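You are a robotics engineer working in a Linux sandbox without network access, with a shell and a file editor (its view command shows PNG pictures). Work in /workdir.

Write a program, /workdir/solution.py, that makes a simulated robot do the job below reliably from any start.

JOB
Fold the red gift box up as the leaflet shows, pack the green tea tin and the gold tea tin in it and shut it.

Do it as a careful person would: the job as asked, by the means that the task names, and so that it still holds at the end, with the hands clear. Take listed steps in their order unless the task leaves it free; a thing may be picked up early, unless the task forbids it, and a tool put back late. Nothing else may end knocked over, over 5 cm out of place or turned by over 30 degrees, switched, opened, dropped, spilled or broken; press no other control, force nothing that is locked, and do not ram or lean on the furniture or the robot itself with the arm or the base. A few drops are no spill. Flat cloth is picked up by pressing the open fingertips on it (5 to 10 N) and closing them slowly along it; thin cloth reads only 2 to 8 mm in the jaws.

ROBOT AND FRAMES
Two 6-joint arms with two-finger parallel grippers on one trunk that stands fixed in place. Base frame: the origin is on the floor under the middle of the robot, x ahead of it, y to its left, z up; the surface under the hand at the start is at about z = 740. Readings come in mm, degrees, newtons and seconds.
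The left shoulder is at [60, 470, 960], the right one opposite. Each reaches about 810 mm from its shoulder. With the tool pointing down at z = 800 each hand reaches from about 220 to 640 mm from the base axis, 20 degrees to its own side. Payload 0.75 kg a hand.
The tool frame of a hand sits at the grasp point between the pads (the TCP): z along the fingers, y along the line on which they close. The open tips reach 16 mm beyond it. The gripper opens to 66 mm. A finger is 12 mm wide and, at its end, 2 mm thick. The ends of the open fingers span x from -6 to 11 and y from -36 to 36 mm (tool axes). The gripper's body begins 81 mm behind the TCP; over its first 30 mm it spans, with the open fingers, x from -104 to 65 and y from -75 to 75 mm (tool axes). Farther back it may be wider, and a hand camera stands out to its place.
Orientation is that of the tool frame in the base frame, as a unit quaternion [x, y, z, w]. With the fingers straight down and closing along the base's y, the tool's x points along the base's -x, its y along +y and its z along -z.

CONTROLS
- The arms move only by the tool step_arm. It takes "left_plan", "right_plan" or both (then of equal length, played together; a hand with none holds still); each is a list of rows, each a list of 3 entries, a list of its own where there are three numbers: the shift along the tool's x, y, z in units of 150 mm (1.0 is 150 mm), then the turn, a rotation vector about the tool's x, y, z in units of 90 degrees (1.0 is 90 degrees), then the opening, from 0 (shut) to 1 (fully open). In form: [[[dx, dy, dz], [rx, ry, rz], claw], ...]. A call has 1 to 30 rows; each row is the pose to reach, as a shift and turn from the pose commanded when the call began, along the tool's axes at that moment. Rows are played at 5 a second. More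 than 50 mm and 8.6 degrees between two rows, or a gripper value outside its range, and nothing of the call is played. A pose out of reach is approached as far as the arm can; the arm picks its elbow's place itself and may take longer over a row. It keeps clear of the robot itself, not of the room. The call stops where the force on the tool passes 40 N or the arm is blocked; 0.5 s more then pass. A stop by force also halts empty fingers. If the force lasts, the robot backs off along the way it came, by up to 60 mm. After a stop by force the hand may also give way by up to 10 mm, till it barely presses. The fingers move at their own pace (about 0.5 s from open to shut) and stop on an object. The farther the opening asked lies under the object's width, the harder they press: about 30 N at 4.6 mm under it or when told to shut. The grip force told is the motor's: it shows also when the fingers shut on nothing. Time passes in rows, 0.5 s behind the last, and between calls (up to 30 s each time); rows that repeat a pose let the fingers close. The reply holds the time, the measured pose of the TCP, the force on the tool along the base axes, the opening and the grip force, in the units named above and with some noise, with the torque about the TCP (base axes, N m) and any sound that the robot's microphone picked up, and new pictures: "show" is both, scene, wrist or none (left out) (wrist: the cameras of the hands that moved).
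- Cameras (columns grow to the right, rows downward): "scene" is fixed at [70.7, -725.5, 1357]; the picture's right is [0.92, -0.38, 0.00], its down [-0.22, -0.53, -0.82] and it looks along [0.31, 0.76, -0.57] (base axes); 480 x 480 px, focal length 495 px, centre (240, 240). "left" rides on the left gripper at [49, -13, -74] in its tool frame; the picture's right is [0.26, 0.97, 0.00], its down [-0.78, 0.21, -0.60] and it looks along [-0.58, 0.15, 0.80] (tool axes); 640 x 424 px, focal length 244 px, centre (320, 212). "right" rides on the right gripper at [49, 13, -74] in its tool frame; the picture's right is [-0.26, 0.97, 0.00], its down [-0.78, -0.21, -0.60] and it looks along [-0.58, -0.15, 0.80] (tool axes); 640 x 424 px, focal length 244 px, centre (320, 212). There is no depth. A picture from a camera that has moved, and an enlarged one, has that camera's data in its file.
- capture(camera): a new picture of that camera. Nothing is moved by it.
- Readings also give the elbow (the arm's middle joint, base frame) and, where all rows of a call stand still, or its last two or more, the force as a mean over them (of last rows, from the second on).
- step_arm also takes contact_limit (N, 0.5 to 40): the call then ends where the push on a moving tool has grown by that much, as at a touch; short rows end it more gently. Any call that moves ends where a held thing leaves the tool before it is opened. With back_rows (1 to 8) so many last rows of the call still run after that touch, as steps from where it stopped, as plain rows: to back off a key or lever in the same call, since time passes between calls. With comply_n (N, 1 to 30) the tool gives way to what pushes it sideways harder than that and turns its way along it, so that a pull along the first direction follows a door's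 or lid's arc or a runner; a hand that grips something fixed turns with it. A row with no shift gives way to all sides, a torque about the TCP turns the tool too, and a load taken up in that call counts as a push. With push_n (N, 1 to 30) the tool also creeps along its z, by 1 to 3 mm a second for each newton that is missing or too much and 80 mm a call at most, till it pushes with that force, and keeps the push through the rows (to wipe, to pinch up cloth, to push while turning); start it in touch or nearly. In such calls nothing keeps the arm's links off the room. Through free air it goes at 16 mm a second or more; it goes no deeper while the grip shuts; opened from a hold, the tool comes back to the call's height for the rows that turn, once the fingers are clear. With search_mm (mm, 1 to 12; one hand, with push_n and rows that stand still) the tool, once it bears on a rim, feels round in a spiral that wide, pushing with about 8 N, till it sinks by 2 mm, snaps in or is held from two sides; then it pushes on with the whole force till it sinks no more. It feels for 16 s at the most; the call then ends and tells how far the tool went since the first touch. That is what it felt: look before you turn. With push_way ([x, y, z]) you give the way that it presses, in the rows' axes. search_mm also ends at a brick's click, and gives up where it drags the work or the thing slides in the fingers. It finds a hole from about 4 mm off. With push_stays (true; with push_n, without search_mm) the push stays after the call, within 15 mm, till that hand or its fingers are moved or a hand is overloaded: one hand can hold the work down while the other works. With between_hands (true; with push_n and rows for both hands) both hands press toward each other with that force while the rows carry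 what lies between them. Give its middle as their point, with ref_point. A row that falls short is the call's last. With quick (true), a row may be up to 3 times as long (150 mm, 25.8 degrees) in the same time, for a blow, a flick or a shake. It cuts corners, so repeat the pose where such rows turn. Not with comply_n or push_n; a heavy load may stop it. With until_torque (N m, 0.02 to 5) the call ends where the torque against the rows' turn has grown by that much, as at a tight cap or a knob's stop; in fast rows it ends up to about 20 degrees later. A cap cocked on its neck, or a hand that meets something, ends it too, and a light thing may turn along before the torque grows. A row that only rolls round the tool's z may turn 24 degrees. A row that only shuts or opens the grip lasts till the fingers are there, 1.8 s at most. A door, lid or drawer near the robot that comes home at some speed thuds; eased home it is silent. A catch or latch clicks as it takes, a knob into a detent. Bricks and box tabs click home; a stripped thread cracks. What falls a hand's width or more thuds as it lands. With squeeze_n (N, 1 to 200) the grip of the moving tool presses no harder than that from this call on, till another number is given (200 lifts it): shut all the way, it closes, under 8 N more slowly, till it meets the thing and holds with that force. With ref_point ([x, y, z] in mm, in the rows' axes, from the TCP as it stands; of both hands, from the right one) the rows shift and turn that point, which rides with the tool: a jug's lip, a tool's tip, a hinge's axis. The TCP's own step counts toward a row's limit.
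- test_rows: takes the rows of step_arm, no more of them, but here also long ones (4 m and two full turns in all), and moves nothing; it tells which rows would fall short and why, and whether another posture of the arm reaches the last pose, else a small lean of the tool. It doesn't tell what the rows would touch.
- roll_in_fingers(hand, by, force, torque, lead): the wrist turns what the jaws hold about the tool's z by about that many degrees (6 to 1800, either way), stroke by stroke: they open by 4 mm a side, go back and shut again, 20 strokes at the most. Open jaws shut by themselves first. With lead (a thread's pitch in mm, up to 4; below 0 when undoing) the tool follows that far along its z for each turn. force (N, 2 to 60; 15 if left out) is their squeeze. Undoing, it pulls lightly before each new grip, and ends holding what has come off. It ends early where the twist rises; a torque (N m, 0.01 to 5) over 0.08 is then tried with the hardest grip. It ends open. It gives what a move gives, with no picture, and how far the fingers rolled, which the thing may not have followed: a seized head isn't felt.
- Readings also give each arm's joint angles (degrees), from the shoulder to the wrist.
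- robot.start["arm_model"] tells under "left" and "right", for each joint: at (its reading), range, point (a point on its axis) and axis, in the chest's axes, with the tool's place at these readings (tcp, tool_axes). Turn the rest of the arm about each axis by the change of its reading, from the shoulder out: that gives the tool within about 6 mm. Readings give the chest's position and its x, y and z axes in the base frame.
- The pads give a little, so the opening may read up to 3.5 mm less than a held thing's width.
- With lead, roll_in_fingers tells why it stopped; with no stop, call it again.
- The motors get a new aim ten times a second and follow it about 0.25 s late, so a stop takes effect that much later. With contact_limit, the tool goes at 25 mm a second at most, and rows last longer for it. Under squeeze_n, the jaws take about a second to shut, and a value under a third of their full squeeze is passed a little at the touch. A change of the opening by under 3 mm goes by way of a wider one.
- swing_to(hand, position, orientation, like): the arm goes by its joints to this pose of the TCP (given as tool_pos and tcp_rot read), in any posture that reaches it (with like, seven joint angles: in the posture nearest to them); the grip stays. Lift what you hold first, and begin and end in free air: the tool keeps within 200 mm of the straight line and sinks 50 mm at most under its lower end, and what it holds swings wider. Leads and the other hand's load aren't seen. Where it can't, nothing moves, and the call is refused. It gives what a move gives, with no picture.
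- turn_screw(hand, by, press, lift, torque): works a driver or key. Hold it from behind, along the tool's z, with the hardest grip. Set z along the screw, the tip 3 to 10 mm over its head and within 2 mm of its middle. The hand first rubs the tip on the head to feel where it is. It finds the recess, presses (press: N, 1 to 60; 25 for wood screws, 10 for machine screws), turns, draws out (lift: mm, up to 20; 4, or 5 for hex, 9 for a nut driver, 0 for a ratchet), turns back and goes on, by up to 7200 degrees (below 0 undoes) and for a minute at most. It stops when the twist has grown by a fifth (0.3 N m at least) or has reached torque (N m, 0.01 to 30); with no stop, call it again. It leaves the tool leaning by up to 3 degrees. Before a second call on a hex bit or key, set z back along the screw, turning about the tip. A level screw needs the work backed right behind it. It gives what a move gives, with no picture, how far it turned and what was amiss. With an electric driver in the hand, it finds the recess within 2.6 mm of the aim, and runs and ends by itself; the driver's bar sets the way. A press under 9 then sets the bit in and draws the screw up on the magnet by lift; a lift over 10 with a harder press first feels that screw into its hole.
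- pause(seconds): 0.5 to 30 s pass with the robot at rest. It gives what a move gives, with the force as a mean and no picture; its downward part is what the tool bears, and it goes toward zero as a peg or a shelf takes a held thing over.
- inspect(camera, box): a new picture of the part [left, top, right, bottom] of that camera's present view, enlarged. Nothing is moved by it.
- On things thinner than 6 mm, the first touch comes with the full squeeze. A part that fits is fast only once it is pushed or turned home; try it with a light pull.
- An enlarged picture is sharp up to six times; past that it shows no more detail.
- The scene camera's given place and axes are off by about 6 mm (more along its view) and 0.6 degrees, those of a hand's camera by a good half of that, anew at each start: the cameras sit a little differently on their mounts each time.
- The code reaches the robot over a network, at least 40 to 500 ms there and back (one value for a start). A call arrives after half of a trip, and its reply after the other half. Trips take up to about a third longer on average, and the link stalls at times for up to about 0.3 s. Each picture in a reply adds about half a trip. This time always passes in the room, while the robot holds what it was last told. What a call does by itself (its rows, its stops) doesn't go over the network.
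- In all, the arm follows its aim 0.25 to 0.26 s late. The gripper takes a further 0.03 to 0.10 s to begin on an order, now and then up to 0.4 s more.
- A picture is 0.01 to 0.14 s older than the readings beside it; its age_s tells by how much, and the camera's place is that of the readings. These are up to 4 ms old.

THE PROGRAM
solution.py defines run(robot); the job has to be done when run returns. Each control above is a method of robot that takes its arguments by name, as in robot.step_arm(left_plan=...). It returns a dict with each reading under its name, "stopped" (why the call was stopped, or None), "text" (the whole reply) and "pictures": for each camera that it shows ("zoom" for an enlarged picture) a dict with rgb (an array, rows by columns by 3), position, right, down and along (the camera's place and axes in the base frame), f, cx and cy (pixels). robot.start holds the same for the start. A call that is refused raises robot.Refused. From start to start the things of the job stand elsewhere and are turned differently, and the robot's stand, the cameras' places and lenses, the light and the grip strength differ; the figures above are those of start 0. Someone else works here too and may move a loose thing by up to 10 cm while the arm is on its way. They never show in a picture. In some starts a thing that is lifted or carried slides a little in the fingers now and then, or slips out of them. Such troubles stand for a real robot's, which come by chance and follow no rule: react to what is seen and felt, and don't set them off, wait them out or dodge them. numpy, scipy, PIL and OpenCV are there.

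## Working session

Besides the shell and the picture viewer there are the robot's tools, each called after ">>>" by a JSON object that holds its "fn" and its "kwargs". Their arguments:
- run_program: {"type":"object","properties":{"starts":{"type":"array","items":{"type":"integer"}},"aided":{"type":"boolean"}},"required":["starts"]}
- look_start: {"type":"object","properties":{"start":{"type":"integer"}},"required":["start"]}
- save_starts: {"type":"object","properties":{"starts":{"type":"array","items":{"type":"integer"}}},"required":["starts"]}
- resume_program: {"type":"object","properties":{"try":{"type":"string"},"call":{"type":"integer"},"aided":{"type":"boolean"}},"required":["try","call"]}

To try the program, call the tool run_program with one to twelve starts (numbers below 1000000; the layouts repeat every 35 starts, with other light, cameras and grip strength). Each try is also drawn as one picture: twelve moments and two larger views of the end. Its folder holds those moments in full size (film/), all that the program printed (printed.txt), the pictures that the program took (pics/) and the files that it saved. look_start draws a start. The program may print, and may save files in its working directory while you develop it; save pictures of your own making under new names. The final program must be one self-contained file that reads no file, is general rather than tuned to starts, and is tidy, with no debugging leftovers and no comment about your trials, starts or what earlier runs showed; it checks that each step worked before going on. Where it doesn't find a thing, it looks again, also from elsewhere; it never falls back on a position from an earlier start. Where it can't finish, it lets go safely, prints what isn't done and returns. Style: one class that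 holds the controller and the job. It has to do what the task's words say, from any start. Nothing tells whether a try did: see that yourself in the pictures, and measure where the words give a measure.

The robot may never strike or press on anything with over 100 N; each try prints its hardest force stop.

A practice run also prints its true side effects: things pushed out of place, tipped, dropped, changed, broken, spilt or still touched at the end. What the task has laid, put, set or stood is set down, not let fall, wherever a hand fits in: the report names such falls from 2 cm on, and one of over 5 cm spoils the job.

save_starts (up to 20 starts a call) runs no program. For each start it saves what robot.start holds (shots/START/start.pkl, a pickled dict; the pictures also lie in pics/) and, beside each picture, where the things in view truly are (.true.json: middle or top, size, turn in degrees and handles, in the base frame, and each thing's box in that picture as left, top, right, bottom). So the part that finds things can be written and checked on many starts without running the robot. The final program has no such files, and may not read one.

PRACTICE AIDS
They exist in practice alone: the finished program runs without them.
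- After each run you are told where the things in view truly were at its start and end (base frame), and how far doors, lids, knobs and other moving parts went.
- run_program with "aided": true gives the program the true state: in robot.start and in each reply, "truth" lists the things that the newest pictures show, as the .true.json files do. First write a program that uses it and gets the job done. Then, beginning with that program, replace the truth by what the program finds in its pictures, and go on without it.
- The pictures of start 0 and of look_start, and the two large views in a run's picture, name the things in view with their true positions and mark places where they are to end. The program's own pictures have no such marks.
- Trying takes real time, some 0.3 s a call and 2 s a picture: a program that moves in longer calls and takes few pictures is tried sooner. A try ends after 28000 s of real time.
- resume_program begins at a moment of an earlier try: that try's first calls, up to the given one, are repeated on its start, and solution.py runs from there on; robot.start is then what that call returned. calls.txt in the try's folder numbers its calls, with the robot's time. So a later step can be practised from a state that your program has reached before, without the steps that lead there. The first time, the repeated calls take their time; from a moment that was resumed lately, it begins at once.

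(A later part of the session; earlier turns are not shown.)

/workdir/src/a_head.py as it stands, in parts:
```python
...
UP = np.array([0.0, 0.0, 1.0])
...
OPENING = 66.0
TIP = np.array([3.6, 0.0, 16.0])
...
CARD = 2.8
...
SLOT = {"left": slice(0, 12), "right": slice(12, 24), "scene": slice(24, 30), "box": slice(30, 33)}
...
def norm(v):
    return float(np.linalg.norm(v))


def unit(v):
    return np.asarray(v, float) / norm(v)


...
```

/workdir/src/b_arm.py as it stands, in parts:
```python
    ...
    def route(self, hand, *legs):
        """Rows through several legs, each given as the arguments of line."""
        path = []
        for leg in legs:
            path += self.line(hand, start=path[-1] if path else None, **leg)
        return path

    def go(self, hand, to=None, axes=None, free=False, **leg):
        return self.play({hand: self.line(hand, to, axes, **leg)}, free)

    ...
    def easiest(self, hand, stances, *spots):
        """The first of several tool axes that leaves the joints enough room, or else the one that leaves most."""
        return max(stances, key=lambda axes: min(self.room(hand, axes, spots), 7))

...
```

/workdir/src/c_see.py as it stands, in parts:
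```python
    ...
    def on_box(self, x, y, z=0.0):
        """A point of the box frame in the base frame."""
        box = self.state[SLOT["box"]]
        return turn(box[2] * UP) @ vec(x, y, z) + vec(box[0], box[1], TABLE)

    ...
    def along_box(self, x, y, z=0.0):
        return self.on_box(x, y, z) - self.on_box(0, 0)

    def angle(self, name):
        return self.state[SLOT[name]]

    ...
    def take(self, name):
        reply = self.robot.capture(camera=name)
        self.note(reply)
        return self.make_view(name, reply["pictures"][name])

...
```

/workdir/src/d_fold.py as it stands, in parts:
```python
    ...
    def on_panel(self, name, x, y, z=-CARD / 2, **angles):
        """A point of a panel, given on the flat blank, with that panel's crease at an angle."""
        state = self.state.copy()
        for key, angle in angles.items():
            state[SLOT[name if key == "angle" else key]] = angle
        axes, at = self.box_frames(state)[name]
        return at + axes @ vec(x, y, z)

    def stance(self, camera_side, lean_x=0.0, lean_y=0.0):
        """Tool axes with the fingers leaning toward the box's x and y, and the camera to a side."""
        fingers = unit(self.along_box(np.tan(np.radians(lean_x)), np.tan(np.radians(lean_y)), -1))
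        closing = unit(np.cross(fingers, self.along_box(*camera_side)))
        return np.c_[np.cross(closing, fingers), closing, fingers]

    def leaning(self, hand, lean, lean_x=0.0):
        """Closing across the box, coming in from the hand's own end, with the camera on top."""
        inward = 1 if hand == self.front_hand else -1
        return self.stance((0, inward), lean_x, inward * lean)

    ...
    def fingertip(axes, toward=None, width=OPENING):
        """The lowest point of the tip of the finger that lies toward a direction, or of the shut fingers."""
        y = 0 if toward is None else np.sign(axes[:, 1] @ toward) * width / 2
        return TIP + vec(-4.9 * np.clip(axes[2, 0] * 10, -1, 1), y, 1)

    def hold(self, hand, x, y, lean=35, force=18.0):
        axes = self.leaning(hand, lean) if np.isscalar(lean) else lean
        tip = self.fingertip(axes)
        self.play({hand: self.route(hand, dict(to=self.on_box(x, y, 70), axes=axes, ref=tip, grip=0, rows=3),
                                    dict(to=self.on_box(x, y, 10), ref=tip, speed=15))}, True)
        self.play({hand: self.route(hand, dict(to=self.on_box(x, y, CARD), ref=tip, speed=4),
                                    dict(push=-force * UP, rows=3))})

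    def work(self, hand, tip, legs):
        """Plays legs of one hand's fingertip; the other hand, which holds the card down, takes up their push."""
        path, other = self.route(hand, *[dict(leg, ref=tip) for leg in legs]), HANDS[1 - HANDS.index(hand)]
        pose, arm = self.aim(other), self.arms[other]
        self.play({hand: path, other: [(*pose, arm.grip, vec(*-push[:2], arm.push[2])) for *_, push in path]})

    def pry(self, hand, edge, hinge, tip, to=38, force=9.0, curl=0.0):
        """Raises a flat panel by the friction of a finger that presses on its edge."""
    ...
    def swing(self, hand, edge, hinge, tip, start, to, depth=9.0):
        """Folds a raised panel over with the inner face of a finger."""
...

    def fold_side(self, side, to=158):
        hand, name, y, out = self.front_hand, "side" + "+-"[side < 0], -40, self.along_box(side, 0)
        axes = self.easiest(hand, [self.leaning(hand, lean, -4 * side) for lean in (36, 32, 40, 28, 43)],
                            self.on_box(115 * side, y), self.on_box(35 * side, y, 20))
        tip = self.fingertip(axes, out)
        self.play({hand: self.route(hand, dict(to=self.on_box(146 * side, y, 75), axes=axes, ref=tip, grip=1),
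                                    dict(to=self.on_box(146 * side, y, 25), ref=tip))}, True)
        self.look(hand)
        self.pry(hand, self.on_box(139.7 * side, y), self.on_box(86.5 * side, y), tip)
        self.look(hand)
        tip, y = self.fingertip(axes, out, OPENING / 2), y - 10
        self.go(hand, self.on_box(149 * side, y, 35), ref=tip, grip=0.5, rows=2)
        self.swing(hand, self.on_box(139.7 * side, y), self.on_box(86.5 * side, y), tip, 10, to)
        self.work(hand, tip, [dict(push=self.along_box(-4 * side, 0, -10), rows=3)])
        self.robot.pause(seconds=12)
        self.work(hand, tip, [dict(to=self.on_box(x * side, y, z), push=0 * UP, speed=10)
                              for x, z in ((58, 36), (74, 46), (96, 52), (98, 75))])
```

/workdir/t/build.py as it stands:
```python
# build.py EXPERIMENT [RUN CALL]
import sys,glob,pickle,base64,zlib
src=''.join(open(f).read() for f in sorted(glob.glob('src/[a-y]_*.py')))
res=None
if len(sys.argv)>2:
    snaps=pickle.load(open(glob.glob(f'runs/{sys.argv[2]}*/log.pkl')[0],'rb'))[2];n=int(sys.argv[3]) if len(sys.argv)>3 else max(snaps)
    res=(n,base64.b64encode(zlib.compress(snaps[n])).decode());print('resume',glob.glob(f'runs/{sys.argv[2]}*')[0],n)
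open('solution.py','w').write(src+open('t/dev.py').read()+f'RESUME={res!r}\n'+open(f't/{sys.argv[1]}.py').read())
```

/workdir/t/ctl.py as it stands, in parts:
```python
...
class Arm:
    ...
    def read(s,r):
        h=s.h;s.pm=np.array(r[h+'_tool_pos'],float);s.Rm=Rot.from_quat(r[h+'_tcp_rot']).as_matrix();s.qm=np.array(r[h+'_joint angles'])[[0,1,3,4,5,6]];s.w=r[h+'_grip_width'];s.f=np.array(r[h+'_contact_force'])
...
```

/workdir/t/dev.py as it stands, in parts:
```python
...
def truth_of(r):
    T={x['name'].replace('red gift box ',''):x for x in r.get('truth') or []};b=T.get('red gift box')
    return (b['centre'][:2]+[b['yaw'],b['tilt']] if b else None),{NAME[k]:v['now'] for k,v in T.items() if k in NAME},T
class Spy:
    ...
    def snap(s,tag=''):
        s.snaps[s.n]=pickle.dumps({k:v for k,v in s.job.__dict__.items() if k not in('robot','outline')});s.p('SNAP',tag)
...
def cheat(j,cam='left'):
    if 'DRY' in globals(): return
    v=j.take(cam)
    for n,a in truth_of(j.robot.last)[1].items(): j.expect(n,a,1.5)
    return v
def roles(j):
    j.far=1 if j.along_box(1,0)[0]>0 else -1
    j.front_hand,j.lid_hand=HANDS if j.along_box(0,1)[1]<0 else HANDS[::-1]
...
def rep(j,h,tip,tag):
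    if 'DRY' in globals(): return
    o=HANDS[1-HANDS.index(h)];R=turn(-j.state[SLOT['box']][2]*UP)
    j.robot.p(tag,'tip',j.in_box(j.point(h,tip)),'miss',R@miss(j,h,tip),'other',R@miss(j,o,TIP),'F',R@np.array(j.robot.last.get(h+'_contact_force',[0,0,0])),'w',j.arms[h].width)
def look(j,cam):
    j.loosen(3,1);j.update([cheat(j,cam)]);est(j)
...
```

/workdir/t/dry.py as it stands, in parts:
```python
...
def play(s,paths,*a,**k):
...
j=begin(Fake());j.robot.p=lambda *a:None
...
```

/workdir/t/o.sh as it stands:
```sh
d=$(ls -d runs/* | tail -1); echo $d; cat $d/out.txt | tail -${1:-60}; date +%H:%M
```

```bash
cd /workdir && sh t/o.sh
```

```text
runs/043_start4
[181] 90 tip [-1.7 65.4 81.8] miss [-1.7  0.4 -0.1] other [-0.4  2.9 -0.7] F [ 8.2 15.9  4.4] w 0.0
[182]    T [399.0, 136.0, -180.0, 2] s+=91 s-=91 be+=94 be-=90 front=90 top=83 inner=96 back=90 lid=39 w+=93 w-=83 flap=93
[182] SNAP 
[183] 140 tip [-5.8 61.8 76.8] miss [-5.8  3.5  0.3] other [-2.8 -1.2 -1.1] F [10.7 25.4  8.8] w 0.0
[184]    T [402.0, 141.0, -179.0, 0] s+=91 s-=91 be+=100 be-=99 front=90 top=83 inner=96 back=91 lid=39 w+=93 w-=82 flap=93
[185] 156 tip [-9.  59.  76.6] miss [-9.   5.3  6.1] other [-4.3 -3.7 -1.4] F [ 9.6 28.5 16.3] w 0.0
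[186]    T [404.0, 144.0, -179.0, 0] s+=91 s-=91 be+=112 be-=112 front=90 top=83 inner=96 back=91 lid=39 w+=93 w-=82 flap=93
[187] 168 tip [-13.   55.6  76.5] miss [-13.    4.5  11.3] other [-6.2 -6.5 -2. ] F [12.3 31.1 18.5] w 0.0
[188]    T [408.0, 147.0, -178.0, 0] s+=91 s-=91 be+=116 be-=116 front=90 top=83 inner=96 back=91 lid=39 w+=93 w-=81 flap=93
[189]   > stops so far: 1, the hardest at 40 N
[189]   > stopped in row 2 (right hand): the force on the tool passed its limit at 40 N (the readings are from after the stop); the commanded pose is now the measured one
[189] 180 tip [-15.8  55.5  77.1] miss [-0. -0.  0.] other [-0.  0.  0.] F [-5.1 -3.6  1.8] w 0.0
[190]    T [411.0, 148.0, -178.0, 0] s+=91 s-=91 be+=107 be-=107 front=90 top=83 inner=96 back=91 lid=39 w+=93 w-=81 flap=93
[190] SNAP 
[191]   > stops so far: 1, the hardest at 40 N
[191] press tip [-16.2  54.1  76.3] miss [-16.2   4.5  16.9] other [-1.6 -0.6 -0.4] F [-6.9 10.7 23.5] w 0.0
[192]    T [411.0, 148.0, -178.0, 0] s+=91 s-=91 be+=112 be-=112 front=90 top=83 inner=96 back=91 lid=39 w+=93 w-=80 flap=93
[193]    T [411.0, 148.0, -178.0, 0] s+=91 s-=91 be+=112 be-=112 front=90 top=83 inner=96 back=91 lid=39 w+=93 w-=80 flap=93
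[193] SNAP 
[194]   > stops so far: 1, the hardest at 40 N
[195]    T [398.0, 146.0, -179.0, 0] s+=91 s-=91 be+=94 be-=91 front=90 top=83 inner=96 back=69 lid=40 w+=93 w-=80 flap=92
[197]    T [398.0, 146.0, -179.0, 0] s+=91 s-=91 be+=94 be-=91 front=90 top=83 inner=96 back=69 lid=40 w+=93 w-=80 flap=92
[197] SNAP end
19:28
```

```bash
cd /workdir
python3 - <<'EOF'
s=open('src/d_fold.py').read()
i=s.index('    def fold_side(')
s=s[:i]+'''    def fold_over(self, hand, hinge, edge, stances, aside, to):
        """Pries a flat panel up, folds it far over and holds it there, so that it stands upright when let go."""
        out, radius = self.along_box(*unit(np.subtract(edge, hinge))), norm(np.subtract(edge, hinge))
        tip, aside = self.fingertip(stances[0], out), self.along_box(*aside)
        self.play({hand: self.route(hand, dict(to=self.on_box(*edge, 75) + 6 * out + aside, axes=stances[0], ref=tip, grip=1),
                                    dict(to=self.on_box(*edge, 25) + 6 * out, ref=tip))}, True)
        self.look(hand)
        self.pry(hand, self.on_box(*edge), self.on_box(*hinge), tip, 38 * 53 / radius)
        self.look(hand)
        tip, edge, hinge = self.fingertip(stances[1], out, OPENING / 2), self.on_box(*edge) + aside, self.on_box(*hinge) + aside
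        self.go(hand, edge + 9 * out + 35 * UP, stances[1], ref=tip, grip=0.5, rows=2)
        self.swing(hand, edge, hinge, tip, 10, to)
        self.work(hand, tip, [dict(push=-4 * out - 10 * UP, rows=3)])
        self.peek(hand)
        self.robot.pause(seconds=12)
        self.work(hand, tip, [dict(to=hinge + radius * (x * out + z * UP), push=0 * UP, speed=10)
                              for x, z in ((-0.54, 0.68), (-0.24, 0.87), (0.18, 0.98), (0.22, 1.6))])

    def fold_edge_panel(self, hand, side, hinge, edge, y, to):
        """Folds a side wall or a wing of the lid."""
        axes = self.easiest(hand, [self.leaning(hand, lean, -4 * side) for lean in (36, 32, 40, 28, 43)],
                            self.on_box((edge - 25) * side, y), self.on_box(35 * side, y, 20))
        self.fold_over(hand, (hinge * side, y), (edge * side, y), (axes, axes), (0, np.sign(y) * 10), to)

    def fold_side(self, side):
        self.fold_edge_panel(self.front_hand, side, 86.5, 139.7, -40, 158)

    def fold_wing(self, side, to=160):
        self.fold_edge_panel(self.lid_hand, side, 82.2, 126.6, 230, to)

    def fold_flap(self, to=172):
        self.fold_over(self.lid_hand, (0, 287.7), (0, 332.7), (self.across(-8), self.across(-22)), (0, 0), to)

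    def across(self, lean):
        """Closing along the box, leaning toward the lid, with the camera toward the robot."""
        return self.stance((-self.far, 0), 0, lean)

    def on_lid(self, back, total, along, gap=0.0):
        """A point over the lid's outer face, with the back wall and the lid at angles to the table."""
        return self.on_panel("lid", 0, 134.7 + along, -CARD / 2 - gap, back=back, lid=total - back)

    def raise_back(self, to=78):
        """Lifts the lid, and then the back wall by a push next to the crease between them."""
        hand, out, axes = self.lid_hand, self.along_box(0, 1), self.across(-8)
        tip = self.fingertip(axes, out)
        self.play({hand: self.route(hand, dict(to=self.on_box(0, 299, 80), axes=axes, ref=tip, grip=1),
                                    dict(to=self.on_box(0, 297, 20), ref=tip, speed=15))}, True)
        self.pry(hand, self.on_box(0, 289), self.on_box(0, 134.7), tip, 30, 6)
        self.look(hand)
        axes, tip = self.leaning(hand, 44), TIP + [4.9, 0, 1]
        self.play({hand: self.route(hand, dict(to=self.on_box(0, 305, 130)), dict(axes=axes, grip=0),
                                    dict(to=self.on_box(0, 305, 45)), dict(to=self.on_box(0, 298, 18), speed=12))}, True)
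        legs = [dict(to=self.on_lid(0, total, np.interp(total, [6, 20, 80], [142, 134, 110])), speed=8 + total / 12)
                for total in np.linspace(6, 80, 11)]
        legs.append(dict(to=self.on_lid(0, 80, 10), speed=12))
        for back in np.arange(0, to + 1, 6):
            radial, normal = (self.along_box(0, np.cos(a), np.sin(a)) for a in np.radians([back, back + 90]))
            legs.append(dict(to=self.on_lid(back, max(80, back + 38), 10), speed=4, rows=1 if back else 4,
                             push=-7 * radial * np.clip((70 - back) / 40, 0, 1) + 3 * normal * (back > 0)))
        self.work(hand, tip, legs)
        self.peek(hand)
        self.robot.pause(seconds=10)
        self.work(hand, tip, [dict(to=self.on_box(0, 135, 52), speed=8, push=0 * UP), dict(to=self.on_box(0, 190, 70))])
'''
open('src/d_fold.py','w').write(s)
s=open('t/dev.py').read()
s+="GiftBoxJob.peek=lambda j,h:cheat(j,h)\n"
open('t/dev.py','w').write(s)
EOF
cat > t/x26.py <<'EOF'
def experiment(j):
    roles(j);F,L=j.front_hand,j.lid_hand
    j.go(L,j.on_box(0,300,110))
    H=j.across(33);j.go(F,j.on_box(0,100,110),H,grip=0)
    j.hold(F,0,224,H)
    for s in(j.far,-j.far): j.fold_wing(s)
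    j.go(L,j.on_box(0,320,90))
    j.go(F,j.on_box(0,220,20),push=0*UP,rows=3);j.hold(F,0,180,j.across(25))
    j.fold_flap();j.look(L);j.robot.snap()
    j.go(L,j.on_box(0,320,110))
    j.go(F,j.on_box(0,180,90),push=0*UP);j.go(F,j.on_box(0,0,90));j.hold(F,0,-5,15)
    j.raise_back();j.look(F);j.robot.snap()
EOF
python3 t/build.py x26 038 104 && python3 t/dry.py
```

```text
resume runs/038_start4 104
['swing:647', 'fold_over:693'] q5=40 el=55 {'hands': -2}
['fold_over:697', 'fold_edge_panel:704'] q5=41 el=55 {'hands': 4}
['fold_over:686', 'fold_edge_panel:704', 'fold_wing:710'] q5=20 el=92 {'hands': 3}
['swing:647', 'fold_over:693'] q5=20 el=55 {'hands': -1}
['fold_over:697', 'fold_edge_panel:704'] q5=23 el=55 {'hands': 3}
['swing:647', 'fold_over:693'] q5=32 el=62 {'hands': -5}
['fold_over:694', 'fold_flap:713'] q5=35 el=62 {'hands': -4}
['fold_over:697', 'fold_flap:713'] q5=36 el=62 {'hands': -2}
dry ok 36 calls 128.0 s
```

```bash
cd /workdir && sed -i 's/self.across(-22)/self.across(-35)/' src/d_fold.py && sed -i 's/j.hold(F,0,224,H)/j.hold(F,0,220,H)/' t/x26.py && python3 t/build.py x26 038 104 && python3 t/dry.py
```

```text
resume runs/038_start4 104
['swing:647', 'fold_over:693'] q5=40 el=57 {'hands': 2}
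['fold_over:686', 'fold_edge_panel:704', 'fold_wing:710'] q5=20 el=92 {'hands': 6}
['swing:647', 'fold_over:693'] q5=20 el=57 {'hands': 2}
['fold_over:697', 'fold_edge_panel:704'] q5=23 el=57 {'hands': 6}
dry ok 36 calls 128.8 s
```

>>> {"fn": "resume_program", "kwargs": {"try": "038_start4", "call": 104, "aided": true}}

```text
start 4: the program ran to its end; ended at 443 s after 59 calls; force stops 0; side effects: gift box is still touched; picture: runs/044_start4/film.png
truly, at the start (base frame, mm): red gift box middle [423.0, 35.0, 741.0], turned 180.0 degrees; green tea tin middle [471.0, 379.0, 750.0], turned 92.0 degrees; red gift box inside top [423.0, 33.0, 743.0], turned 180.0 degrees; gold tea tin middle [509.0, -359.0, 750.0], turned -59.0 degrees; red gift box right back ear middle [310.0, -73.0, 741.0], turned to 0.0 degrees (shut 90.0, open 0.0); red gift box wall top middle [423.0, 173.0, 741.0], turned to -0.0 degrees (shut 90.0, open 0.0); red gift box inner wall middle [424.0, 202.0, 741.0], turned to -0.0 degrees (shut 90.0, open 0.0); red gift box right lid wing middle [320.0, -180.0, 741.0], turned to 0.0 degrees (shut 90.0, open 0.0); red gift box front wall middle [423.0, 143.0, 741.0], turned to -0.0 degrees (shut 90.0, open 0.0); red gift box right front ear middle [310.0, 142.0, 741.0], turned to -0.0 degrees (shut 90.0, open 0.0); red gift box back wall middle [423.0, -74.0, 741.0], turned to -0.0 degrees (shut 90.0, open 0.0); red gift box lid middle [423.0, -177.0, 741.0], turned to 0.0 degrees (shut 90.0, open 0.0); red gift box right side middle [310.0, 35.0, 741.0], turned to -0.0 degrees (shut 90.0, open 0.0); red gift box left front ear middle [536.0, 142.0, 741.0], turned to -0.0 degrees (shut 90.0, open 0.0); red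 gift box lid flap middle [422.0, -275.0, 741.0], turned to 0.0 degrees (shut 90.0, open 0.0); red gift box left lid wing middle [525.0, -180.0, 741.0], turned to 0.0 degrees (shut 90.0, open 0.0)
truly, at the end (base frame, mm): red gift box middle [396.0, 139.0, 741.0], turned 180.0 degrees; green tea tin middle [471.0, 379.0, 750.0], turned 92.0 degrees; red gift box inside top [396.0, 137.0, 743.0], turned 180.0 degrees; gold tea tin middle [509.0, -359.0, 750.0], turned -59.0 degrees; red gift box inner wall middle [396.0, 213.0, 769.0], turned to 96.3 degrees (shut 90.0, open 0.0); red gift box lid middle [395.0, -73.0, 741.0], turned to -0.1 degrees (shut 90.0, open 0.0); red gift box front wall middle [396.0, 220.0, 768.0], turned to 89.5 degrees (shut 90.0, open 0.0); red gift box wall top middle [396.0, 217.0, 795.0], turned to 82.8 degrees (shut 90.0, open 0.0); red gift box left side middle [482.0, 138.0, 768.0], turned to 91.2 degrees (shut 90.0, open 0.0); red gift box right side middle [310.0, 139.0, 768.0], turned to 91.3 degrees (shut 90.0, open 0.0); red gift box lid flap middle [395.0, -144.0, 763.0], turned to 103.5 degrees (shut 90.0, open 0.0); red gift box left lid wing middle [473.0, -76.0, 761.0], turned to 103.2 degrees (shut 90.0, open 0.0); red gift box left front ear middle [453.0, 217.0, 767.0], turned to 89.6 degrees (shut 90.0, open 0.0); red gift box right lid wing middle [317.0, -76.0, 762.0], turned to 101.3 degrees (shut 90.0, open 0.0); red gift box left back ear middle [452.0, 60.0, 767.0], turned to 90.4 degrees (shut 90.0, open 0.0); red gift box right back ear middle [339.0, 63.0, 767.0], turned to 93.8 degrees (shut 90.0, open 0.0)
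truly, parts that move: red gift box right back ear turns from 90 (shut) to 0 (open) degrees: 0 at the start, 0 to 94 on the way, 93.8 at the end; red gift box wall top turns from 90 (shut) to 0 (open) degrees: -0 at the start, -0 to 82.8 on the way, 82.8 at the end; red gift box inner wall turns from 90 (shut) to 0 (open) degrees: -0 at the start, -0 to 96.4 on the way, 96.3 at the end; red gift box right lid wing turns from 90 (shut) to 0 (open) degrees: 0 at the start, 0 to 169.1 on the way, 101.3 at the end; red gift box front wall turns from 90 (shut) to 0 (open) degrees: -0 at the start, -0 to 89.5 on the way, 89.5 at the end; red gift box right front ear turns from 90 (shut) to 0 (open) degrees: -0 at the start, -0 to 89.6 on the way, 89.6 at the end; red gift box back wall turns from 90 (shut) to 0 (open) degrees: -0 at the start, -0.3 to 9.7 on the way, 0.1 at the end; red gift box lid turns from 90 (shut) to 0 (open) degrees: 0 at the start, -0.6 to 11.7 on the way, -0.1 at the end
```

```bash
cd /workdir && sh t/o.sh | sed 's/ front=90 top=83 inner=96//'
```

```text
runs/044_start4
[110]    T [397.0, 135.0, 180.0, 0] s+=91 s-=91 be+=94 be-=91
[110]    E [400.2 134.1 179.4] s+=91 s-=91 fe+=90 fe-=92 be+=94 be-=91 w+=1
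[112]    T [397.0, 135.0, 180.0, 0] s+=91 s-=91 be+=94 be-=90 w-=16
[112]    E [400.1 134.4 179.3] s+=91 s-=91 fe+=90 fe-=92 be+=94 be-=90 w-=16
[117]    T [397.0, 135.0, 180.0, 0] s+=91 s-=91 be+=94 be-=90 w-=172
[121]    T [397.0, 135.0, 180.0, 0] s+=91 s-=91 be+=94 be-=90 w-=103
[121]    E [399.9 132.9 179.5] s+=91 s-=91 fe+=90 fe-=92 be+=94 be-=90 w-=103
[123]    T [397.0, 135.0, 180.0, 0] s+=91 s-=91 be+=94 be-=90 w+=11 w-=103
[123]    E [400.5 132.4 179.3] s+=91 s-=91 fe+=90 fe-=92 be+=94 be-=90 w+=11 w-=103
[128]    T [397.0, 135.0, 180.0, 0] s+=91 s-=91 be+=94 be-=90 w+=167 w-=103
[136]    T [397.0, 135.0, 180.0, 0] s+=91 s-=91 be+=94 be-=90 w+=101 w-=103
[136]    E [399.2 133.7 179.6] s+=91 s-=91 fe+=90 fe-=92 be+=94 be-=90 lid=1 w+=101 w-=105
[138]    T [398.0, 134.0, 180.0, 0] s+=91 s-=91 be+=94 be-=90 w+=101 w-=103 flap=10
[138]    E [398.2 132.9 179.6] s+=91 s-=91 fe+=90 fe-=92 be+=94 be-=90 lid=1 w+=101 w-=105 flap=10
[143]    T [398.0, 134.0, 180.0, 0] s+=91 s-=91 be+=94 be-=90 w+=101 w-=103 flap=172
[146]    T [398.0, 135.0, -180.0, 0] s+=91 s-=91 be+=94 be-=90 w+=101 w-=103 flap=104
[146]    E [399.7 133.8 179.5] s+=91 s-=92 fe+=90 fe-=92 be+=94 be-=90 front=89 top=83 inner=96 w+=101 w-=105 flap=103
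[146] SNAP 
[155]    T [396.0, 140.0, 180.0, 0] s+=91 s-=91 be+=94 be-=90 w+=101 w-=103 flap=103
[155]    E [397.8 137.6 179.4] s+=91 s-=91 fe+=90 fe-=92 be+=94 be-=90 lid=-1 w+=101 w-=104 flap=102
[160]    T [396.0, 139.0, 180.0, 0] s+=91 s-=91 fe+=90 be+=94 be-=90 w+=101 w-=103
[163]    T [396.0, 139.0, 180.0, 0] s+=91 s-=91 fe+=90 fe-=90 be-=90 w+=101 w-=103 flap=104
[163]    E [397.7 137.6 179.3] s+=91 s-=91 fe+=90 fe-=90 be+=94 be-=90 w+=101 w-=103 flap=104
[163] SNAP 
[163] SNAP end
19:35
```

```bash
cd /workdir && sed -i 's/self.on_box(0, 134.7), tip, 30, 6)/self.on_box(0, 134.7), tip, 48, 9, 5)/' src/d_fold.py && cat > t/x27.py <<'EOF'
def experiment(j):
    roles(j);F,L=j.front_hand,j.lid_hand
    j.go(L,j.on_box(0,320,110))
    j.go(F,j.on_box(0,180,90),push=0*UP);j.go(F,j.on_box(0,0,90));j.hold(F,0,-5,15,22)
    j.raise_back();j.look(F);j.robot.snap()
    assert j.angle('back')>25
    j.state[SLOT['box']][1]+=2.5
    A=j.leaning(F,40)
    j.play({F:j.route(F,dict(push=0*UP,rows=2),dict(to=j.on_box(0,-15,80),speed=20),dict(to=j.on_box(0,-100,80),axes=A,grip=1),dict(to=j.on_box(0,-100,38)))},True)
    j.go(F,j.on_box(0,-83,38),ref=TIP+[4.9,0,1],speed=4)
    A=j.leaning(L,44);tip=TIP+[0,0,1]
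    def leg(b,T,fwd=0,down=0,s=32):
        return dict(to=j.on_lid(b,T,s,abs(4.9*np.sin(np.radians(T-134)))),speed=4,push=j.along_box(0,-fwd,-down))
    j.go(L,j.on_lid(38,70,32,15),ref=tip,free=True)
    j.work(L,tip,[leg(b,b+33,2) for b in range(38,91,13)]+[leg(90,125,4)]);rep(j,L,tip,'90');cheat(j,F);j.robot.snap()
    for T in((132,140),(148,156),(162,168),(174,180)):
        j.work(L,tip,[leg(90,t,5,np.interp(t,[125,160],[1,4])) for t in T]);rep(j,L,tip,T[-1]);cheat(j,F)
    j.robot.snap()
    j.work(L,tip,[leg(90,180,5,12),dict(rows=5)]);rep(j,L,tip,'press');cheat(j,F);j.take('scene');j.robot.snap()
    j.work(L,tip,[dict(push=0*UP,rows=2),dict(to=j.on_box(0,150,130),speed=10)]);cheat(j,F);j.robot.pause(seconds=5);cheat(j,L)
EOF
python3 t/build.py x27 044 146
```

```text
resume runs/044_start4 146
```

>>> {"fn": "resume_program", "kwargs": {"try": "044_start4", "call": 146, "aided": true}}

```text
start 4: the program ran to its end; ended at 438 s after 15 calls; force stops 1, the hardest at 40 N; side effects: gift box is still touched; gift box lid is still touched; picture: runs/045_start4/film.png
truly, at the start (base frame, mm): red gift box middle [423.0, 35.0, 741.0], turned 180.0 degrees; green tea tin middle [471.0, 379.0, 750.0], turned 92.0 degrees; red gift box inside top [423.0, 33.0, 743.0], turned 180.0 degrees; gold tea tin middle [509.0, -359.0, 750.0], turned -59.0 degrees; red gift box right back ear middle [310.0, -73.0, 741.0], turned to 0.0 degrees (shut 90.0, open 0.0); red gift box wall top middle [423.0, 173.0, 741.0], turned to -0.0 degrees (shut 90.0, open 0.0); red gift box inner wall middle [424.0, 202.0, 741.0], turned to -0.0 degrees (shut 90.0, open 0.0); red gift box right lid wing middle [320.0, -180.0, 741.0], turned to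 0.0 degrees (shut 90.0, open 0.0); red gift box front wall middle [423.0, 143.0, 741.0], turned to -0.0 degrees (shut 90.0, open 0.0); red gift box right front ear middle [310.0, 142.0, 741.0], turned to -0.0 degrees (shut 90.0, open 0.0); red gift box back wall middle [423.0, -74.0, 741.0], turned to -0.0 degrees (shut 90.0, open 0.0); red gift box lid middle [423.0, -177.0, 741.0], turned to 0.0 degrees (shut 90.0, open 0.0); red gift box right side middle [310.0, 35.0, 741.0], turned to -0.0 degrees (shut 90.0, open 0.0); red gift box left front ear middle [536.0, 142.0, 741.0], turned to -0.0 degrees (shut 90.0, open 0.0); red gift box lid flap middle [422.0, -275.0, 741.0], turned to 0.0 degrees (shut 90.0, open 0.0); red gift box left lid wing middle [525.0, -180.0, 741.0], turned to 0.0 degrees (shut 90.0, open 0.0)
truly, at the end (base frame, mm): red gift box middle [396.0, 156.0, 741.0], turned -179.0 degrees; green tea tin middle [471.0, 379.0, 750.0], turned 92.0 degrees; red gift box inside top [396.0, 155.0, 743.0], turned -179.0 degrees; gold tea tin middle [509.0, -359.0, 750.0], turned -59.0 degrees; red gift box lid middle [400.0, -27.0, 808.0], turned to 40.3 degrees (shut 90.0, open 0.0); red gift box lid flap middle [400.0, -57.0, 876.0], turned to 104.2 degrees (shut 90.0, open 0.0); red gift box left side middle [482.0, 158.0, 768.0], turned to 91.3 degrees (shut 90.0, open 0.0); red gift box inner wall middle [395.0, 231.0, 769.0], turned to 96.3 degrees (shut 90.0, open 0.0); red gift box right lid wing middle [321.0, -16.0, 824.0], turned to 100.8 degrees (shut 90.0, open 0.0); red gift box right back ear middle [341.0, 79.0, 767.0], turned to 93.7 degrees (shut 90.0, open 0.0); red gift box right side middle [310.0, 155.0, 768.0], turned to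 91.3 degrees (shut 90.0, open 0.0); red gift box front wall middle [395.0, 238.0, 768.0], turned to 89.5 degrees (shut 90.0, open 0.0); red gift box wall top middle [395.0, 235.0, 795.0], turned to 82.8 degrees (shut 90.0, open 0.0); red gift box back wall middle [398.0, 49.0, 746.0], turned to 9.2 degrees (shut 90.0, open 0.0); red gift box left lid wing middle [477.0, -13.0, 824.0], turned to 103.2 degrees (shut 90.0, open 0.0); gift box leaflet middle [779.0, 54.0, 873.0], turned -86.0 degrees
truly, parts that move: red gift box right back ear turns from 90 (shut) to 0 (open) degrees: 0 at the start, 0 to 94 on the way, 93.7 at the end; red gift box wall top turns from 90 (shut) to 0 (open) degrees: -0 at the start, -0 to 82.8 on the way, 82.8 at the end; red gift box inner wall turns from 90 (shut) to 0 (open) degrees: -0 at the start, -0 to 96.4 on the way, 96.3 at the end; red gift box right lid wing turns from 90 (shut) to 0 (open) degrees: 0 at the start, 0 to 168.4 on the way, 100.8 at the end; red gift box front wall turns from 90 (shut) to 0 (open) degrees: -0 at the start, -0 to 89.5 on the way, 89.5 at the end; red gift box right front ear turns from 90 (shut) to 0 (open) degrees: -0 at the start, -0 to -0 on the way, -0 at the end; red gift box back wall turns from 90 (shut) to 0 (open) degrees: -0 at the start, -0.3 to 9.3 on the way, 9.2 at the end; red gift box lid turns from 90 (shut) to 0 (open) degrees: 0 at the start, -0.1 to 68 on the way, 40.3 at the end
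```

```bash
cd /workdir && sh t/o.sh | sed 's/ front=90 top=83 inner=96//'
```

```text
runs/045_start4
[155]    T [395.0, 141.0, 180.0, 0] s+=91 s-=91 be+=94 be-=90 lid=10 w+=101 w-=103 flap=103
[155]    E [397.3 139.2 179.5] s+=91 s-=93 fe+=90 fe-=92 be+=94 be-=90 lid=10 w+=101 w-=105 flap=103
[157]   > stops so far: 1, the hardest at 40 N
[157]   > stopped in row 30 (right hand): the force on the tool passed its limit at 40 N (the readings are from after the stop); the commanded pose is now the measured one
[158]    T [398.0, 147.0, -179.0, 0] s+=91 s-=91 be+=94 be-=90 lid=68 w+=101 w-=103 flap=117
[160]   > stops so far: 1, the hardest at 40 N
[161]    T [396.0, 156.0, -179.0, 0] s+=91 s-=91 be+=94 be-=90 back=9 lid=40 w+=101 w-=103 flap=104
[161]    E [397.3 139.1 179.6] s+=91 s-=91 fe+=90 fe-=92 be+=94 be-=90 back=9 lid=40 w+=101 w-=103 flap=104
[161] SNAP 
[161] Traceback (most recent call last):
  File "solution.py", line 781, in run
    try: experiment(j)
         ~~~~~~~~~~^^^
  File "solution.py", line 831, in experiment
    assert j.angle('back')>25
           ^^^^^^^^^^^^^^^^^^
AssertionError

[161] SNAP end
19:40
```

```bash
cd /workdir && python3 - <<'EOF'
s=open('src/d_fold.py').read()
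s=s.replace('''speed=8 + total / 12)
                for total in np.linspace(6, 80, 11)]
        legs.append(dict(to=self.on_lid(0, 80, 10), speed=12))
''','''speed=8 + total / 12,
                     axes=self.leaning(hand, np.interp(total, [20, 60], [44, 58]))) for total in np.linspace(6, 82, 11)]
        legs += [dict(to=self.on_lid(0, 84, 42), speed=12), dict(to=self.on_lid(0, 80, 10), axes=axes, speed=6)]
        self.work(hand, tip, legs)
        self.peek(hand)
        legs = []
''').replace("tip, 48, 9, 5)","tip, 40, 9, 3)")
open('src/d_fold.py','w').write(s)
EOF
python3 t/build.py x27 044 146; python3 t/dry.py | grep -v "lid\|wing\|flap"
```

```text
resume runs/044_start4 146
DRY FAIL 
   experiment assert j.angle('back')>25
```

>>> {"fn": "resume_program", "kwargs": {"try": "044_start4", "call": 146, "aided": true}}

```text
start 4: the program ran to its end; ended at 482 s after 38 calls; force stops 5, the hardest at 41 N; side effects: gift box front is still touched; gift box lid is still touched; picture: runs/046_start4/film.png
truly, at the start (base frame, mm): red gift box middle [423.0, 35.0, 741.0], turned 180.0 degrees; green tea tin middle [471.0, 379.0, 750.0], turned 92.0 degrees; red gift box inside top [423.0, 33.0, 743.0], turned 180.0 degrees; gold tea tin middle [509.0, -359.0, 750.0], turned -59.0 degrees; red gift box right back ear middle [310.0, -73.0, 741.0], turned to 0.0 degrees (shut 90.0, open 0.0); red gift box wall top middle [423.0, 173.0, 741.0], turned to -0.0 degrees (shut 90.0, open 0.0); red gift box inner wall middle [424.0, 202.0, 741.0], turned to -0.0 degrees (shut 90.0, open 0.0); red gift box right lid wing middle [320.0, -180.0, 741.0], turned to 0.0 degrees (shut 90.0, open 0.0); red gift box front wall middle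 [423.0, 143.0, 741.0], turned to -0.0 degrees (shut 90.0, open 0.0); red gift box right front ear middle [310.0, 142.0, 741.0], turned to -0.0 degrees (shut 90.0, open 0.0); red gift box back wall middle [423.0, -74.0, 741.0], turned to -0.0 degrees (shut 90.0, open 0.0); red gift box lid middle [423.0, -177.0, 741.0], turned to 0.0 degrees (shut 90.0, open 0.0); red gift box right side middle [310.0, 35.0, 741.0], turned to -0.0 degrees (shut 90.0, open 0.0); red gift box left front ear middle [536.0, 142.0, 741.0], turned to -0.0 degrees (shut 90.0, open 0.0); red gift box lid flap middle [422.0, -275.0, 741.0], turned to 0.0 degrees (shut 90.0, open 0.0); red gift box left lid wing middle [525.0, -180.0, 741.0], turned to 0.0 degrees (shut 90.0, open 0.0)
truly, at the end (base frame, mm): red gift box middle [410.0, 180.0, 741.0], turned -180.0 degrees; green tea tin middle [471.0, 379.0, 750.0], turned 92.0 degrees; red gift box inside top [410.0, 179.0, 743.0], turned -180.0 degrees; gold tea tin middle [509.0, -359.0, 750.0], turned -59.0 degrees; red gift box front wall middle [410.0, 262.0, 768.0], turned to 89.5 degrees (shut 90.0, open 0.0); red gift box inner wall middle [410.0, 255.0, 769.0], turned to 96.3 degrees (shut 90.0, open 0.0); red gift box wall top middle [410.0, 259.0, 795.0], turned to 82.8 degrees (shut 90.0, open 0.0); red gift box lid flap middle [410.0, -5.0, 915.0], turned to 104.0 degrees (shut 90.0, open 0.0); red gift box lid middle [410.0, 22.0, 846.0], turned to -4.1 degrees (shut 90.0, open 0.0); red gift box right lid wing middle [332.0, 36.0, 861.0], turned to 100.7 degrees (shut 90.0, open 0.0); red gift box left lid wing middle [488.0, 36.0, 861.0], turned to 103.1 degrees (shut 90.0, open 0.0); red gift box left side middle [496.0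, 181.0, 768.0], turned to 90.9 degrees (shut 90.0, open 0.0); red gift box right side middle [324.0, 180.0, 768.0], turned to 91.0 degrees (shut 90.0, open 0.0); red gift box back wall middle [410.0, 84.0, 764.0], turned to 56.2 degrees (shut 90.0, open 0.0); red gift box right back ear middle [353.0, 104.0, 768.0], turned to 94.3 degrees (shut 90.0, open 0.0); red gift box left back ear middle [467.0, 103.0, 768.0], turned to 90.9 degrees (shut 90.0, open 0.0)
truly, parts that move: red gift box right back ear turns from 90 (shut) to 0 (open) degrees: 0 at the start, 0 to 116.7 on the way, 94.3 at the end; red gift box wall top turns from 90 (shut) to 0 (open) degrees: -0 at the start, -0 to 82.8 on the way, 82.8 at the end; red gift box inner wall turns from 90 (shut) to 0 (open) degrees: -0 at the start, -0 to 96.3 on the way, 96.3 at the end; red gift box right lid wing turns from 90 (shut) to 0 (open) degrees: 0 at the start, 0 to 100.9 on the way, 100.7 at the end; red gift box front wall turns from 90 (shut) to 0 (open) degrees: -0 at the start, -0 to 90.5 on the way, 89.5 at the end; red gift box right front ear turns from 90 (shut) to 0 (open) degrees: -0 at the start, -0 to -0 on the way, -0 at the end; red gift box back wall turns from 90 (shut) to 0 (open) degrees: -0 at the start, -0.1 to 91.5 on the way, 56.2 at the end; red gift box lid turns from 90 (shut) to 0 (open) degrees: 0 at the start, -30.4 to 43.9 on the way, -4.1 at the end
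```

```bash
cd /workdir && sh t/o.sh | sed 's/ front=90 top=83 inner=96//'
```

```text
runs/046_start4
[155]    T [395.0, 140.0, 180.0, 0] s+=91 s-=91 be+=94 be-=90 front=90 top=83 lid=7 w+=101 w-=103 flap=103
[155]    E [397.9 138.6 179.5] s+=91 s-=92 fe+=90 fe-=92 be+=94 be-=90 lid=7 w+=101 w-=104 flap=102
[159]    T [398.0, 147.0, -177.0, 0] s+=91 s-=91 be+=94 be-=90 front=90 top=83 back=26 lid=40 w+=101 w-=103 flap=103
[161]    T [397.0, 144.0, -177.0, 0] s+=91 s-=91 be+=94 be-=90 front=90 top=83 back=80 lid=22 w+=101 w-=103 flap=103
[164]    T [397.0, 143.0, -177.0, 0] s+=91 s-=91 fe-=90 be+=94 be-=90 back=39 lid=18 w+=101 w-=103
[164]    E [397.5 138.6 179.7] s+=91 s-=91 fe+=90 fe-=90 be+=94 be-=90 back=39 lid=18 w+=101 w-=103 flap=103
[164] SNAP 
[168]   > stops so far: 1, the hardest at 40 N
[168]   > stopped in row 22 (right hand): the force on the tool passed its limit at 40 N (the readings are from after the stop); the commanded pose is now the measured one
[168] 90 tip [-29.7  91.7  97.4] miss [-0. -0.  0.] other [-0.  0.  0.] F [-8.1 -4.8  4.1] w 0.0
[169]    T [417.0, 159.0, -177.0, 0] s+=91 s-=91 be+=105 be-=104 back=91 lid=-26 w+=101 w-=103
[169] SNAP 
[170]   > stops so far: 2, the hardest at 40 N
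[170]   > stopped in row 14 (right hand): the force on the tool passed its limit at 40 N (the readings are from after the stop); the commanded pose is now the measured one
[170] 140 tip [-37.8  82.   96.5] miss [-0.  0. -0.] other [ 0. -0.  0.] F [-3.7 -1.7  3. ] w 0.0
[171]    T [417.0, 168.0, -176.0, 0] s+=91 s-=91 be+=105 be-=105 back=91 lid=-27 w+=101 w-=103
[172]   > stops so far: 3, the hardest at 40 N
[172]   > stopped in row 14 (right hand): the force on the tool passed its limit at 40 N (the readings are from after the stop); the commanded pose is now the measured one
[172] 156 tip [-43.5  76.6  96.4] miss [-0.  0.  0.] other [ 0. -0. -0.] F [-4.5 -2.7  2. ] w 0.0
[173]    T [416.0, 174.0, -176.0, 0] s+=91 s-=91 be+=104 be-=103 back=91 lid=-28 w+=101 w-=103
[174]   > stops so far: 3, the hardest at 40 N
[174] 168 tip [-46.1  73.8  95.9] miss [-46.1  22.7  30.7] other [-1.8 -3.  -2. ] F [-7.2 29.2 26.4] w 0.4
[175]    T [416.0, 177.0, -177.0, 0] s+=91 s-=91 be+=117 be-=117 back=92 lid=-29 w+=101 w-=103
[176]   > stops so far: 4, the hardest at 40 N
[176]   > stopped in row 2 (right hand): the force on the tool passed its limit at 40 N (the readings are from after the stop); the commanded pose is now the measured one
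[176] 180 tip [-47.9  74.   97. ] miss [0. 0. 0.] other [ 0.  0. -0.] F [-1.1  2.   3.9] w 0.0
[177]    T [416.0, 179.0, -177.0, 0] s+=91 s-=91 be+=106 be-=106 back=91 lid=-29 w+=101 w-=103
[177] SNAP 
[178]   > stops so far: 5, the hardest at 41 N
[178]   > stopped in row 19 (right hand): the force on the tool passed its limit at 41 N (the readings are from after the stop); the commanded pose is now the measured one
[178] press tip [-53.3  72.7  97.5] miss [ 0. -0. -0.] other [-0.  0.  0.] F [0.7 1.7 2.7] w 0.1
[179]    T [417.0, 183.0, -177.0, 0] s+=91 s-=91 be+=103 be-=102 back=91 lid=-30 w+=101 w-=103
[180]    T [418.0, 183.0, -177.0, 0] s+=91 s-=91 be+=100 be-=100 back=91 lid=-30 w+=101 w-=103 flap=120
[180] SNAP 
[181]   > stops so far: 5, the hardest at 41 N
[182]    T [410.0, 181.0, -180.0, 0] s+=91 s-=91 be+=94 be-=91 back=56 lid=-4 w+=101 w-=103 flap=104
[184]    T [410.0, 180.0, -180.0, 0] s+=91 s-=91 be+=94 be-=91 back=56 lid=-4 w+=101 w-=103 flap=104
[184] SNAP end
19:45
```

```bash
cd /workdir
python3 - <<'EOF'
s=open('src/d_fold.py').read()
a=s.index("        axes, tip = self.leaning(hand, 44), TIP")
b=s.index("        self.work(hand, tip, legs)\n        self.peek(hand)\n        legs = []")
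s=s[:a]+'''        axes, tip = self.behind(52), TIP + [-4.9, 0, 1]
        self.play({hand: self.route(hand, dict(to=self.on_box(0, 305, 130)), dict(axes=axes, grip=0),
                                    dict(to=self.on_box(0, 305, 45)), dict(to=self.on_box(0, 298, 14), speed=12))}, True)
        legs = [dict(to=self.on_lid(0, total, np.interp(total, [4, 20, 72], [140, 132, 105])), speed=8 + total / 12)
                for total in np.linspace(4, 72, 11)]
        legs += [dict(to=self.on_lid(0, 74, 42), speed=12), dict(to=self.on_lid(0, 72, 12), speed=6)]
'''+s[b:]
s=s.replace("self.on_lid(back, max(80, back + 38), 10)","self.on_lid(back, max(72, back + 25), 12)")
s=s.replace('''    def on_lid(''','''    def behind(self, lean):
        """Closing across the box, coming in from the lid's end, with the camera underneath."""
        return self.stance((0, 1), 0, -lean)

    def on_lid(''')
s=s.replace("dict(to=self.on_box(0, 190, 70))])","dict(to=self.on_box(0, 190, 60), axes=self.behind(68))])")
open('src/d_fold.py','w').write(s)
s=open('t/x27.py').read()
s=s.replace("A=j.leaning(L,44);tip","tip").replace("return dict(to=j.on_lid(b,T,s,abs(4.9*np.sin(np.radians(T-134)))),speed","lean=np.interp(T,[90,160],[68,42]);return dict(to=j.on_lid(b,T,s,abs(4.9*np.cos(np.radians(T+lean-90)))),axes=j.behind(lean),speed")
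s=s.replace("j.on_lid(38,70,32,15)","j.on_lid(38,60,32,15)").replace("leg(b,b+33,2)","leg(b,b+25,2)").replace("leg(90,125,4)","leg(90,120,4)").replace("    assert j.angle('back')>25\n    j.state[SLOT['box']][1]+=2.5\n","    if 'DRY' not in globals(): assert j.angle('back')>25;j.state[SLOT['box']]=np.array(truth_of(j.robot.last)[0][:3])+[1.5,-2,0]\n")
s=s.replace("rep(j,L,tip,T[-1]);cheat(j,F)","rep(j,L,tip,T[-1]);cheat(j,F);assert j.arms[L].in_step").replace("j.robot.snap()\n    for T","j.robot.snap();assert j.arms[L].in_step\n    for T")
open('t/x27.py','w').write(s)
EOF
python3 t/build.py x27 044 146; python3 t/dry.py | grep -v "lid\|wing\|flap"
```

```text
resume runs/044_start4 146
dry ok 21 calls 73.0 s
```

>>> {"fn": "resume_program", "kwargs": {"try": "044_start4", "call": 146, "aided": true}}

```text
start 4: the program ran to its end; ended at 462 s after 31 calls; force stops 1, the hardest at 40 N; side effects: gift box front is still touched; gift box back is still touched; gift box lid is still touched; picture: runs/047_start4/film.png
truly, at the start (base frame, mm): red gift box middle [423.0, 35.0, 741.0], turned 180.0 degrees; green tea tin middle [471.0, 379.0, 750.0], turned 92.0 degrees; red gift box inside top [423.0, 33.0, 743.0], turned 180.0 degrees; gold tea tin middle [509.0, -359.0, 750.0], turned -59.0 degrees; red gift box right back ear middle [310.0, -73.0, 741.0], turned to 0.0 degrees (shut 90.0, open 0.0); red gift box wall top middle [423.0, 173.0, 741.0], turned to -0.0 degrees (shut 90.0, open 0.0); red gift box inner wall middle [424.0, 202.0, 741.0], turned to -0.0 degrees (shut 90.0, open 0.0); red gift box right lid wing middle [320.0, -180.0, 741.0], turned to 0.0 degrees (shut 90.0, open 0.0); red gift box front wall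 middle [423.0, 143.0, 741.0], turned to -0.0 degrees (shut 90.0, open 0.0); red gift box right front ear middle [310.0, 142.0, 741.0], turned to -0.0 degrees (shut 90.0, open 0.0); red gift box back wall middle [423.0, -74.0, 741.0], turned to -0.0 degrees (shut 90.0, open 0.0); red gift box lid middle [423.0, -177.0, 741.0], turned to 0.0 degrees (shut 90.0, open 0.0); red gift box right side middle [310.0, 35.0, 741.0], turned to -0.0 degrees (shut 90.0, open 0.0); red gift box left front ear middle [536.0, 142.0, 741.0], turned to -0.0 degrees (shut 90.0, open 0.0); red gift box lid flap middle [422.0, -275.0, 741.0], turned to 0.0 degrees (shut 90.0, open 0.0); red gift box left lid wing middle [525.0, -180.0, 741.0], turned to 0.0 degrees (shut 90.0, open 0.0)
truly, at the end (base frame, mm): red gift box middle [420.0, 157.0, 741.0], turned -175.0 degrees; green tea tin middle [471.0, 379.0, 750.0], turned 92.0 degrees; red gift box inside top [420.0, 156.0, 743.0], turned -175.0 degrees; gold tea tin middle [509.0, -359.0, 750.0], turned -59.0 degrees; red gift box front wall middle [413.0, 239.0, 768.0], turned to 90.1 degrees (shut 90.0, open 0.0); red gift box wall top middle [413.0, 235.0, 795.0], turned to 82.8 degrees (shut 90.0, open 0.0); red gift box inner wall middle [413.0, 232.0, 769.0], turned to 96.3 degrees (shut 90.0, open 0.0); red gift box back wall middle [426.0, 76.0, 768.0], turned to 90.7 degrees (shut 90.0, open 0.0); red gift box lid middle [426.0, 80.0, 871.0], turned to 1.7 degrees (shut 90.0, open 0.0); red gift box right back ear middle [369.0, 79.0, 767.0], turned to 97.4 degrees (shut 90.0, open 0.0); red gift box left back ear middle [483.0, 88.0, 767.0], turned to 97.3 degrees (shut 90.0, open 0.0); red gift box right lid wing middle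 [347.0, 94.0, 874.0], turned to 100.6 degrees (shut 90.0, open 0.0); red gift box left lid wing middle [502.0, 106.0, 874.0], turned to 103.0 degrees (shut 90.0, open 0.0); red gift box right side middle [334.0, 150.0, 768.0], turned to 91.1 degrees (shut 90.0, open 0.0); red gift box left side middle [505.0, 165.0, 768.0], turned to 91.0 degrees (shut 90.0, open 0.0); red gift box lid flap middle [424.0, 104.0, 941.0], turned to 103.4 degrees (shut 90.0, open 0.0)
truly, parts that move: red gift box right back ear turns from 90 (shut) to 0 (open) degrees: 0 at the start, 0 to 114.8 on the way, 97.4 at the end; red gift box wall top turns from 90 (shut) to 0 (open) degrees: -0 at the start, -0 to 82.8 on the way, 82.8 at the end; red gift box inner wall turns from 90 (shut) to 0 (open) degrees: -0 at the start, -0 to 96.3 on the way, 96.3 at the end; red gift box right lid wing turns from 90 (shut) to 0 (open) degrees: 0 at the start, 0 to 100.9 on the way, 100.6 at the end; red gift box front wall turns from 90 (shut) to 0 (open) degrees: -0 at the start, -0 to 90.5 on the way, 90.1 at the end; red gift box right front ear turns from 90 (shut) to 0 (open) degrees: -0 at the start, -0 to -0 on the way, -0 at the end; red gift box back wall turns from 90 (shut) to 0 (open) degrees: -0 at the start, -0.1 to 91.3 on the way, 90.7 at the end; red gift box lid turns from 90 (shut) to 0 (open) degrees: 0 at the start, -27 to 54.6 on the way, 1.7 at the end
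```

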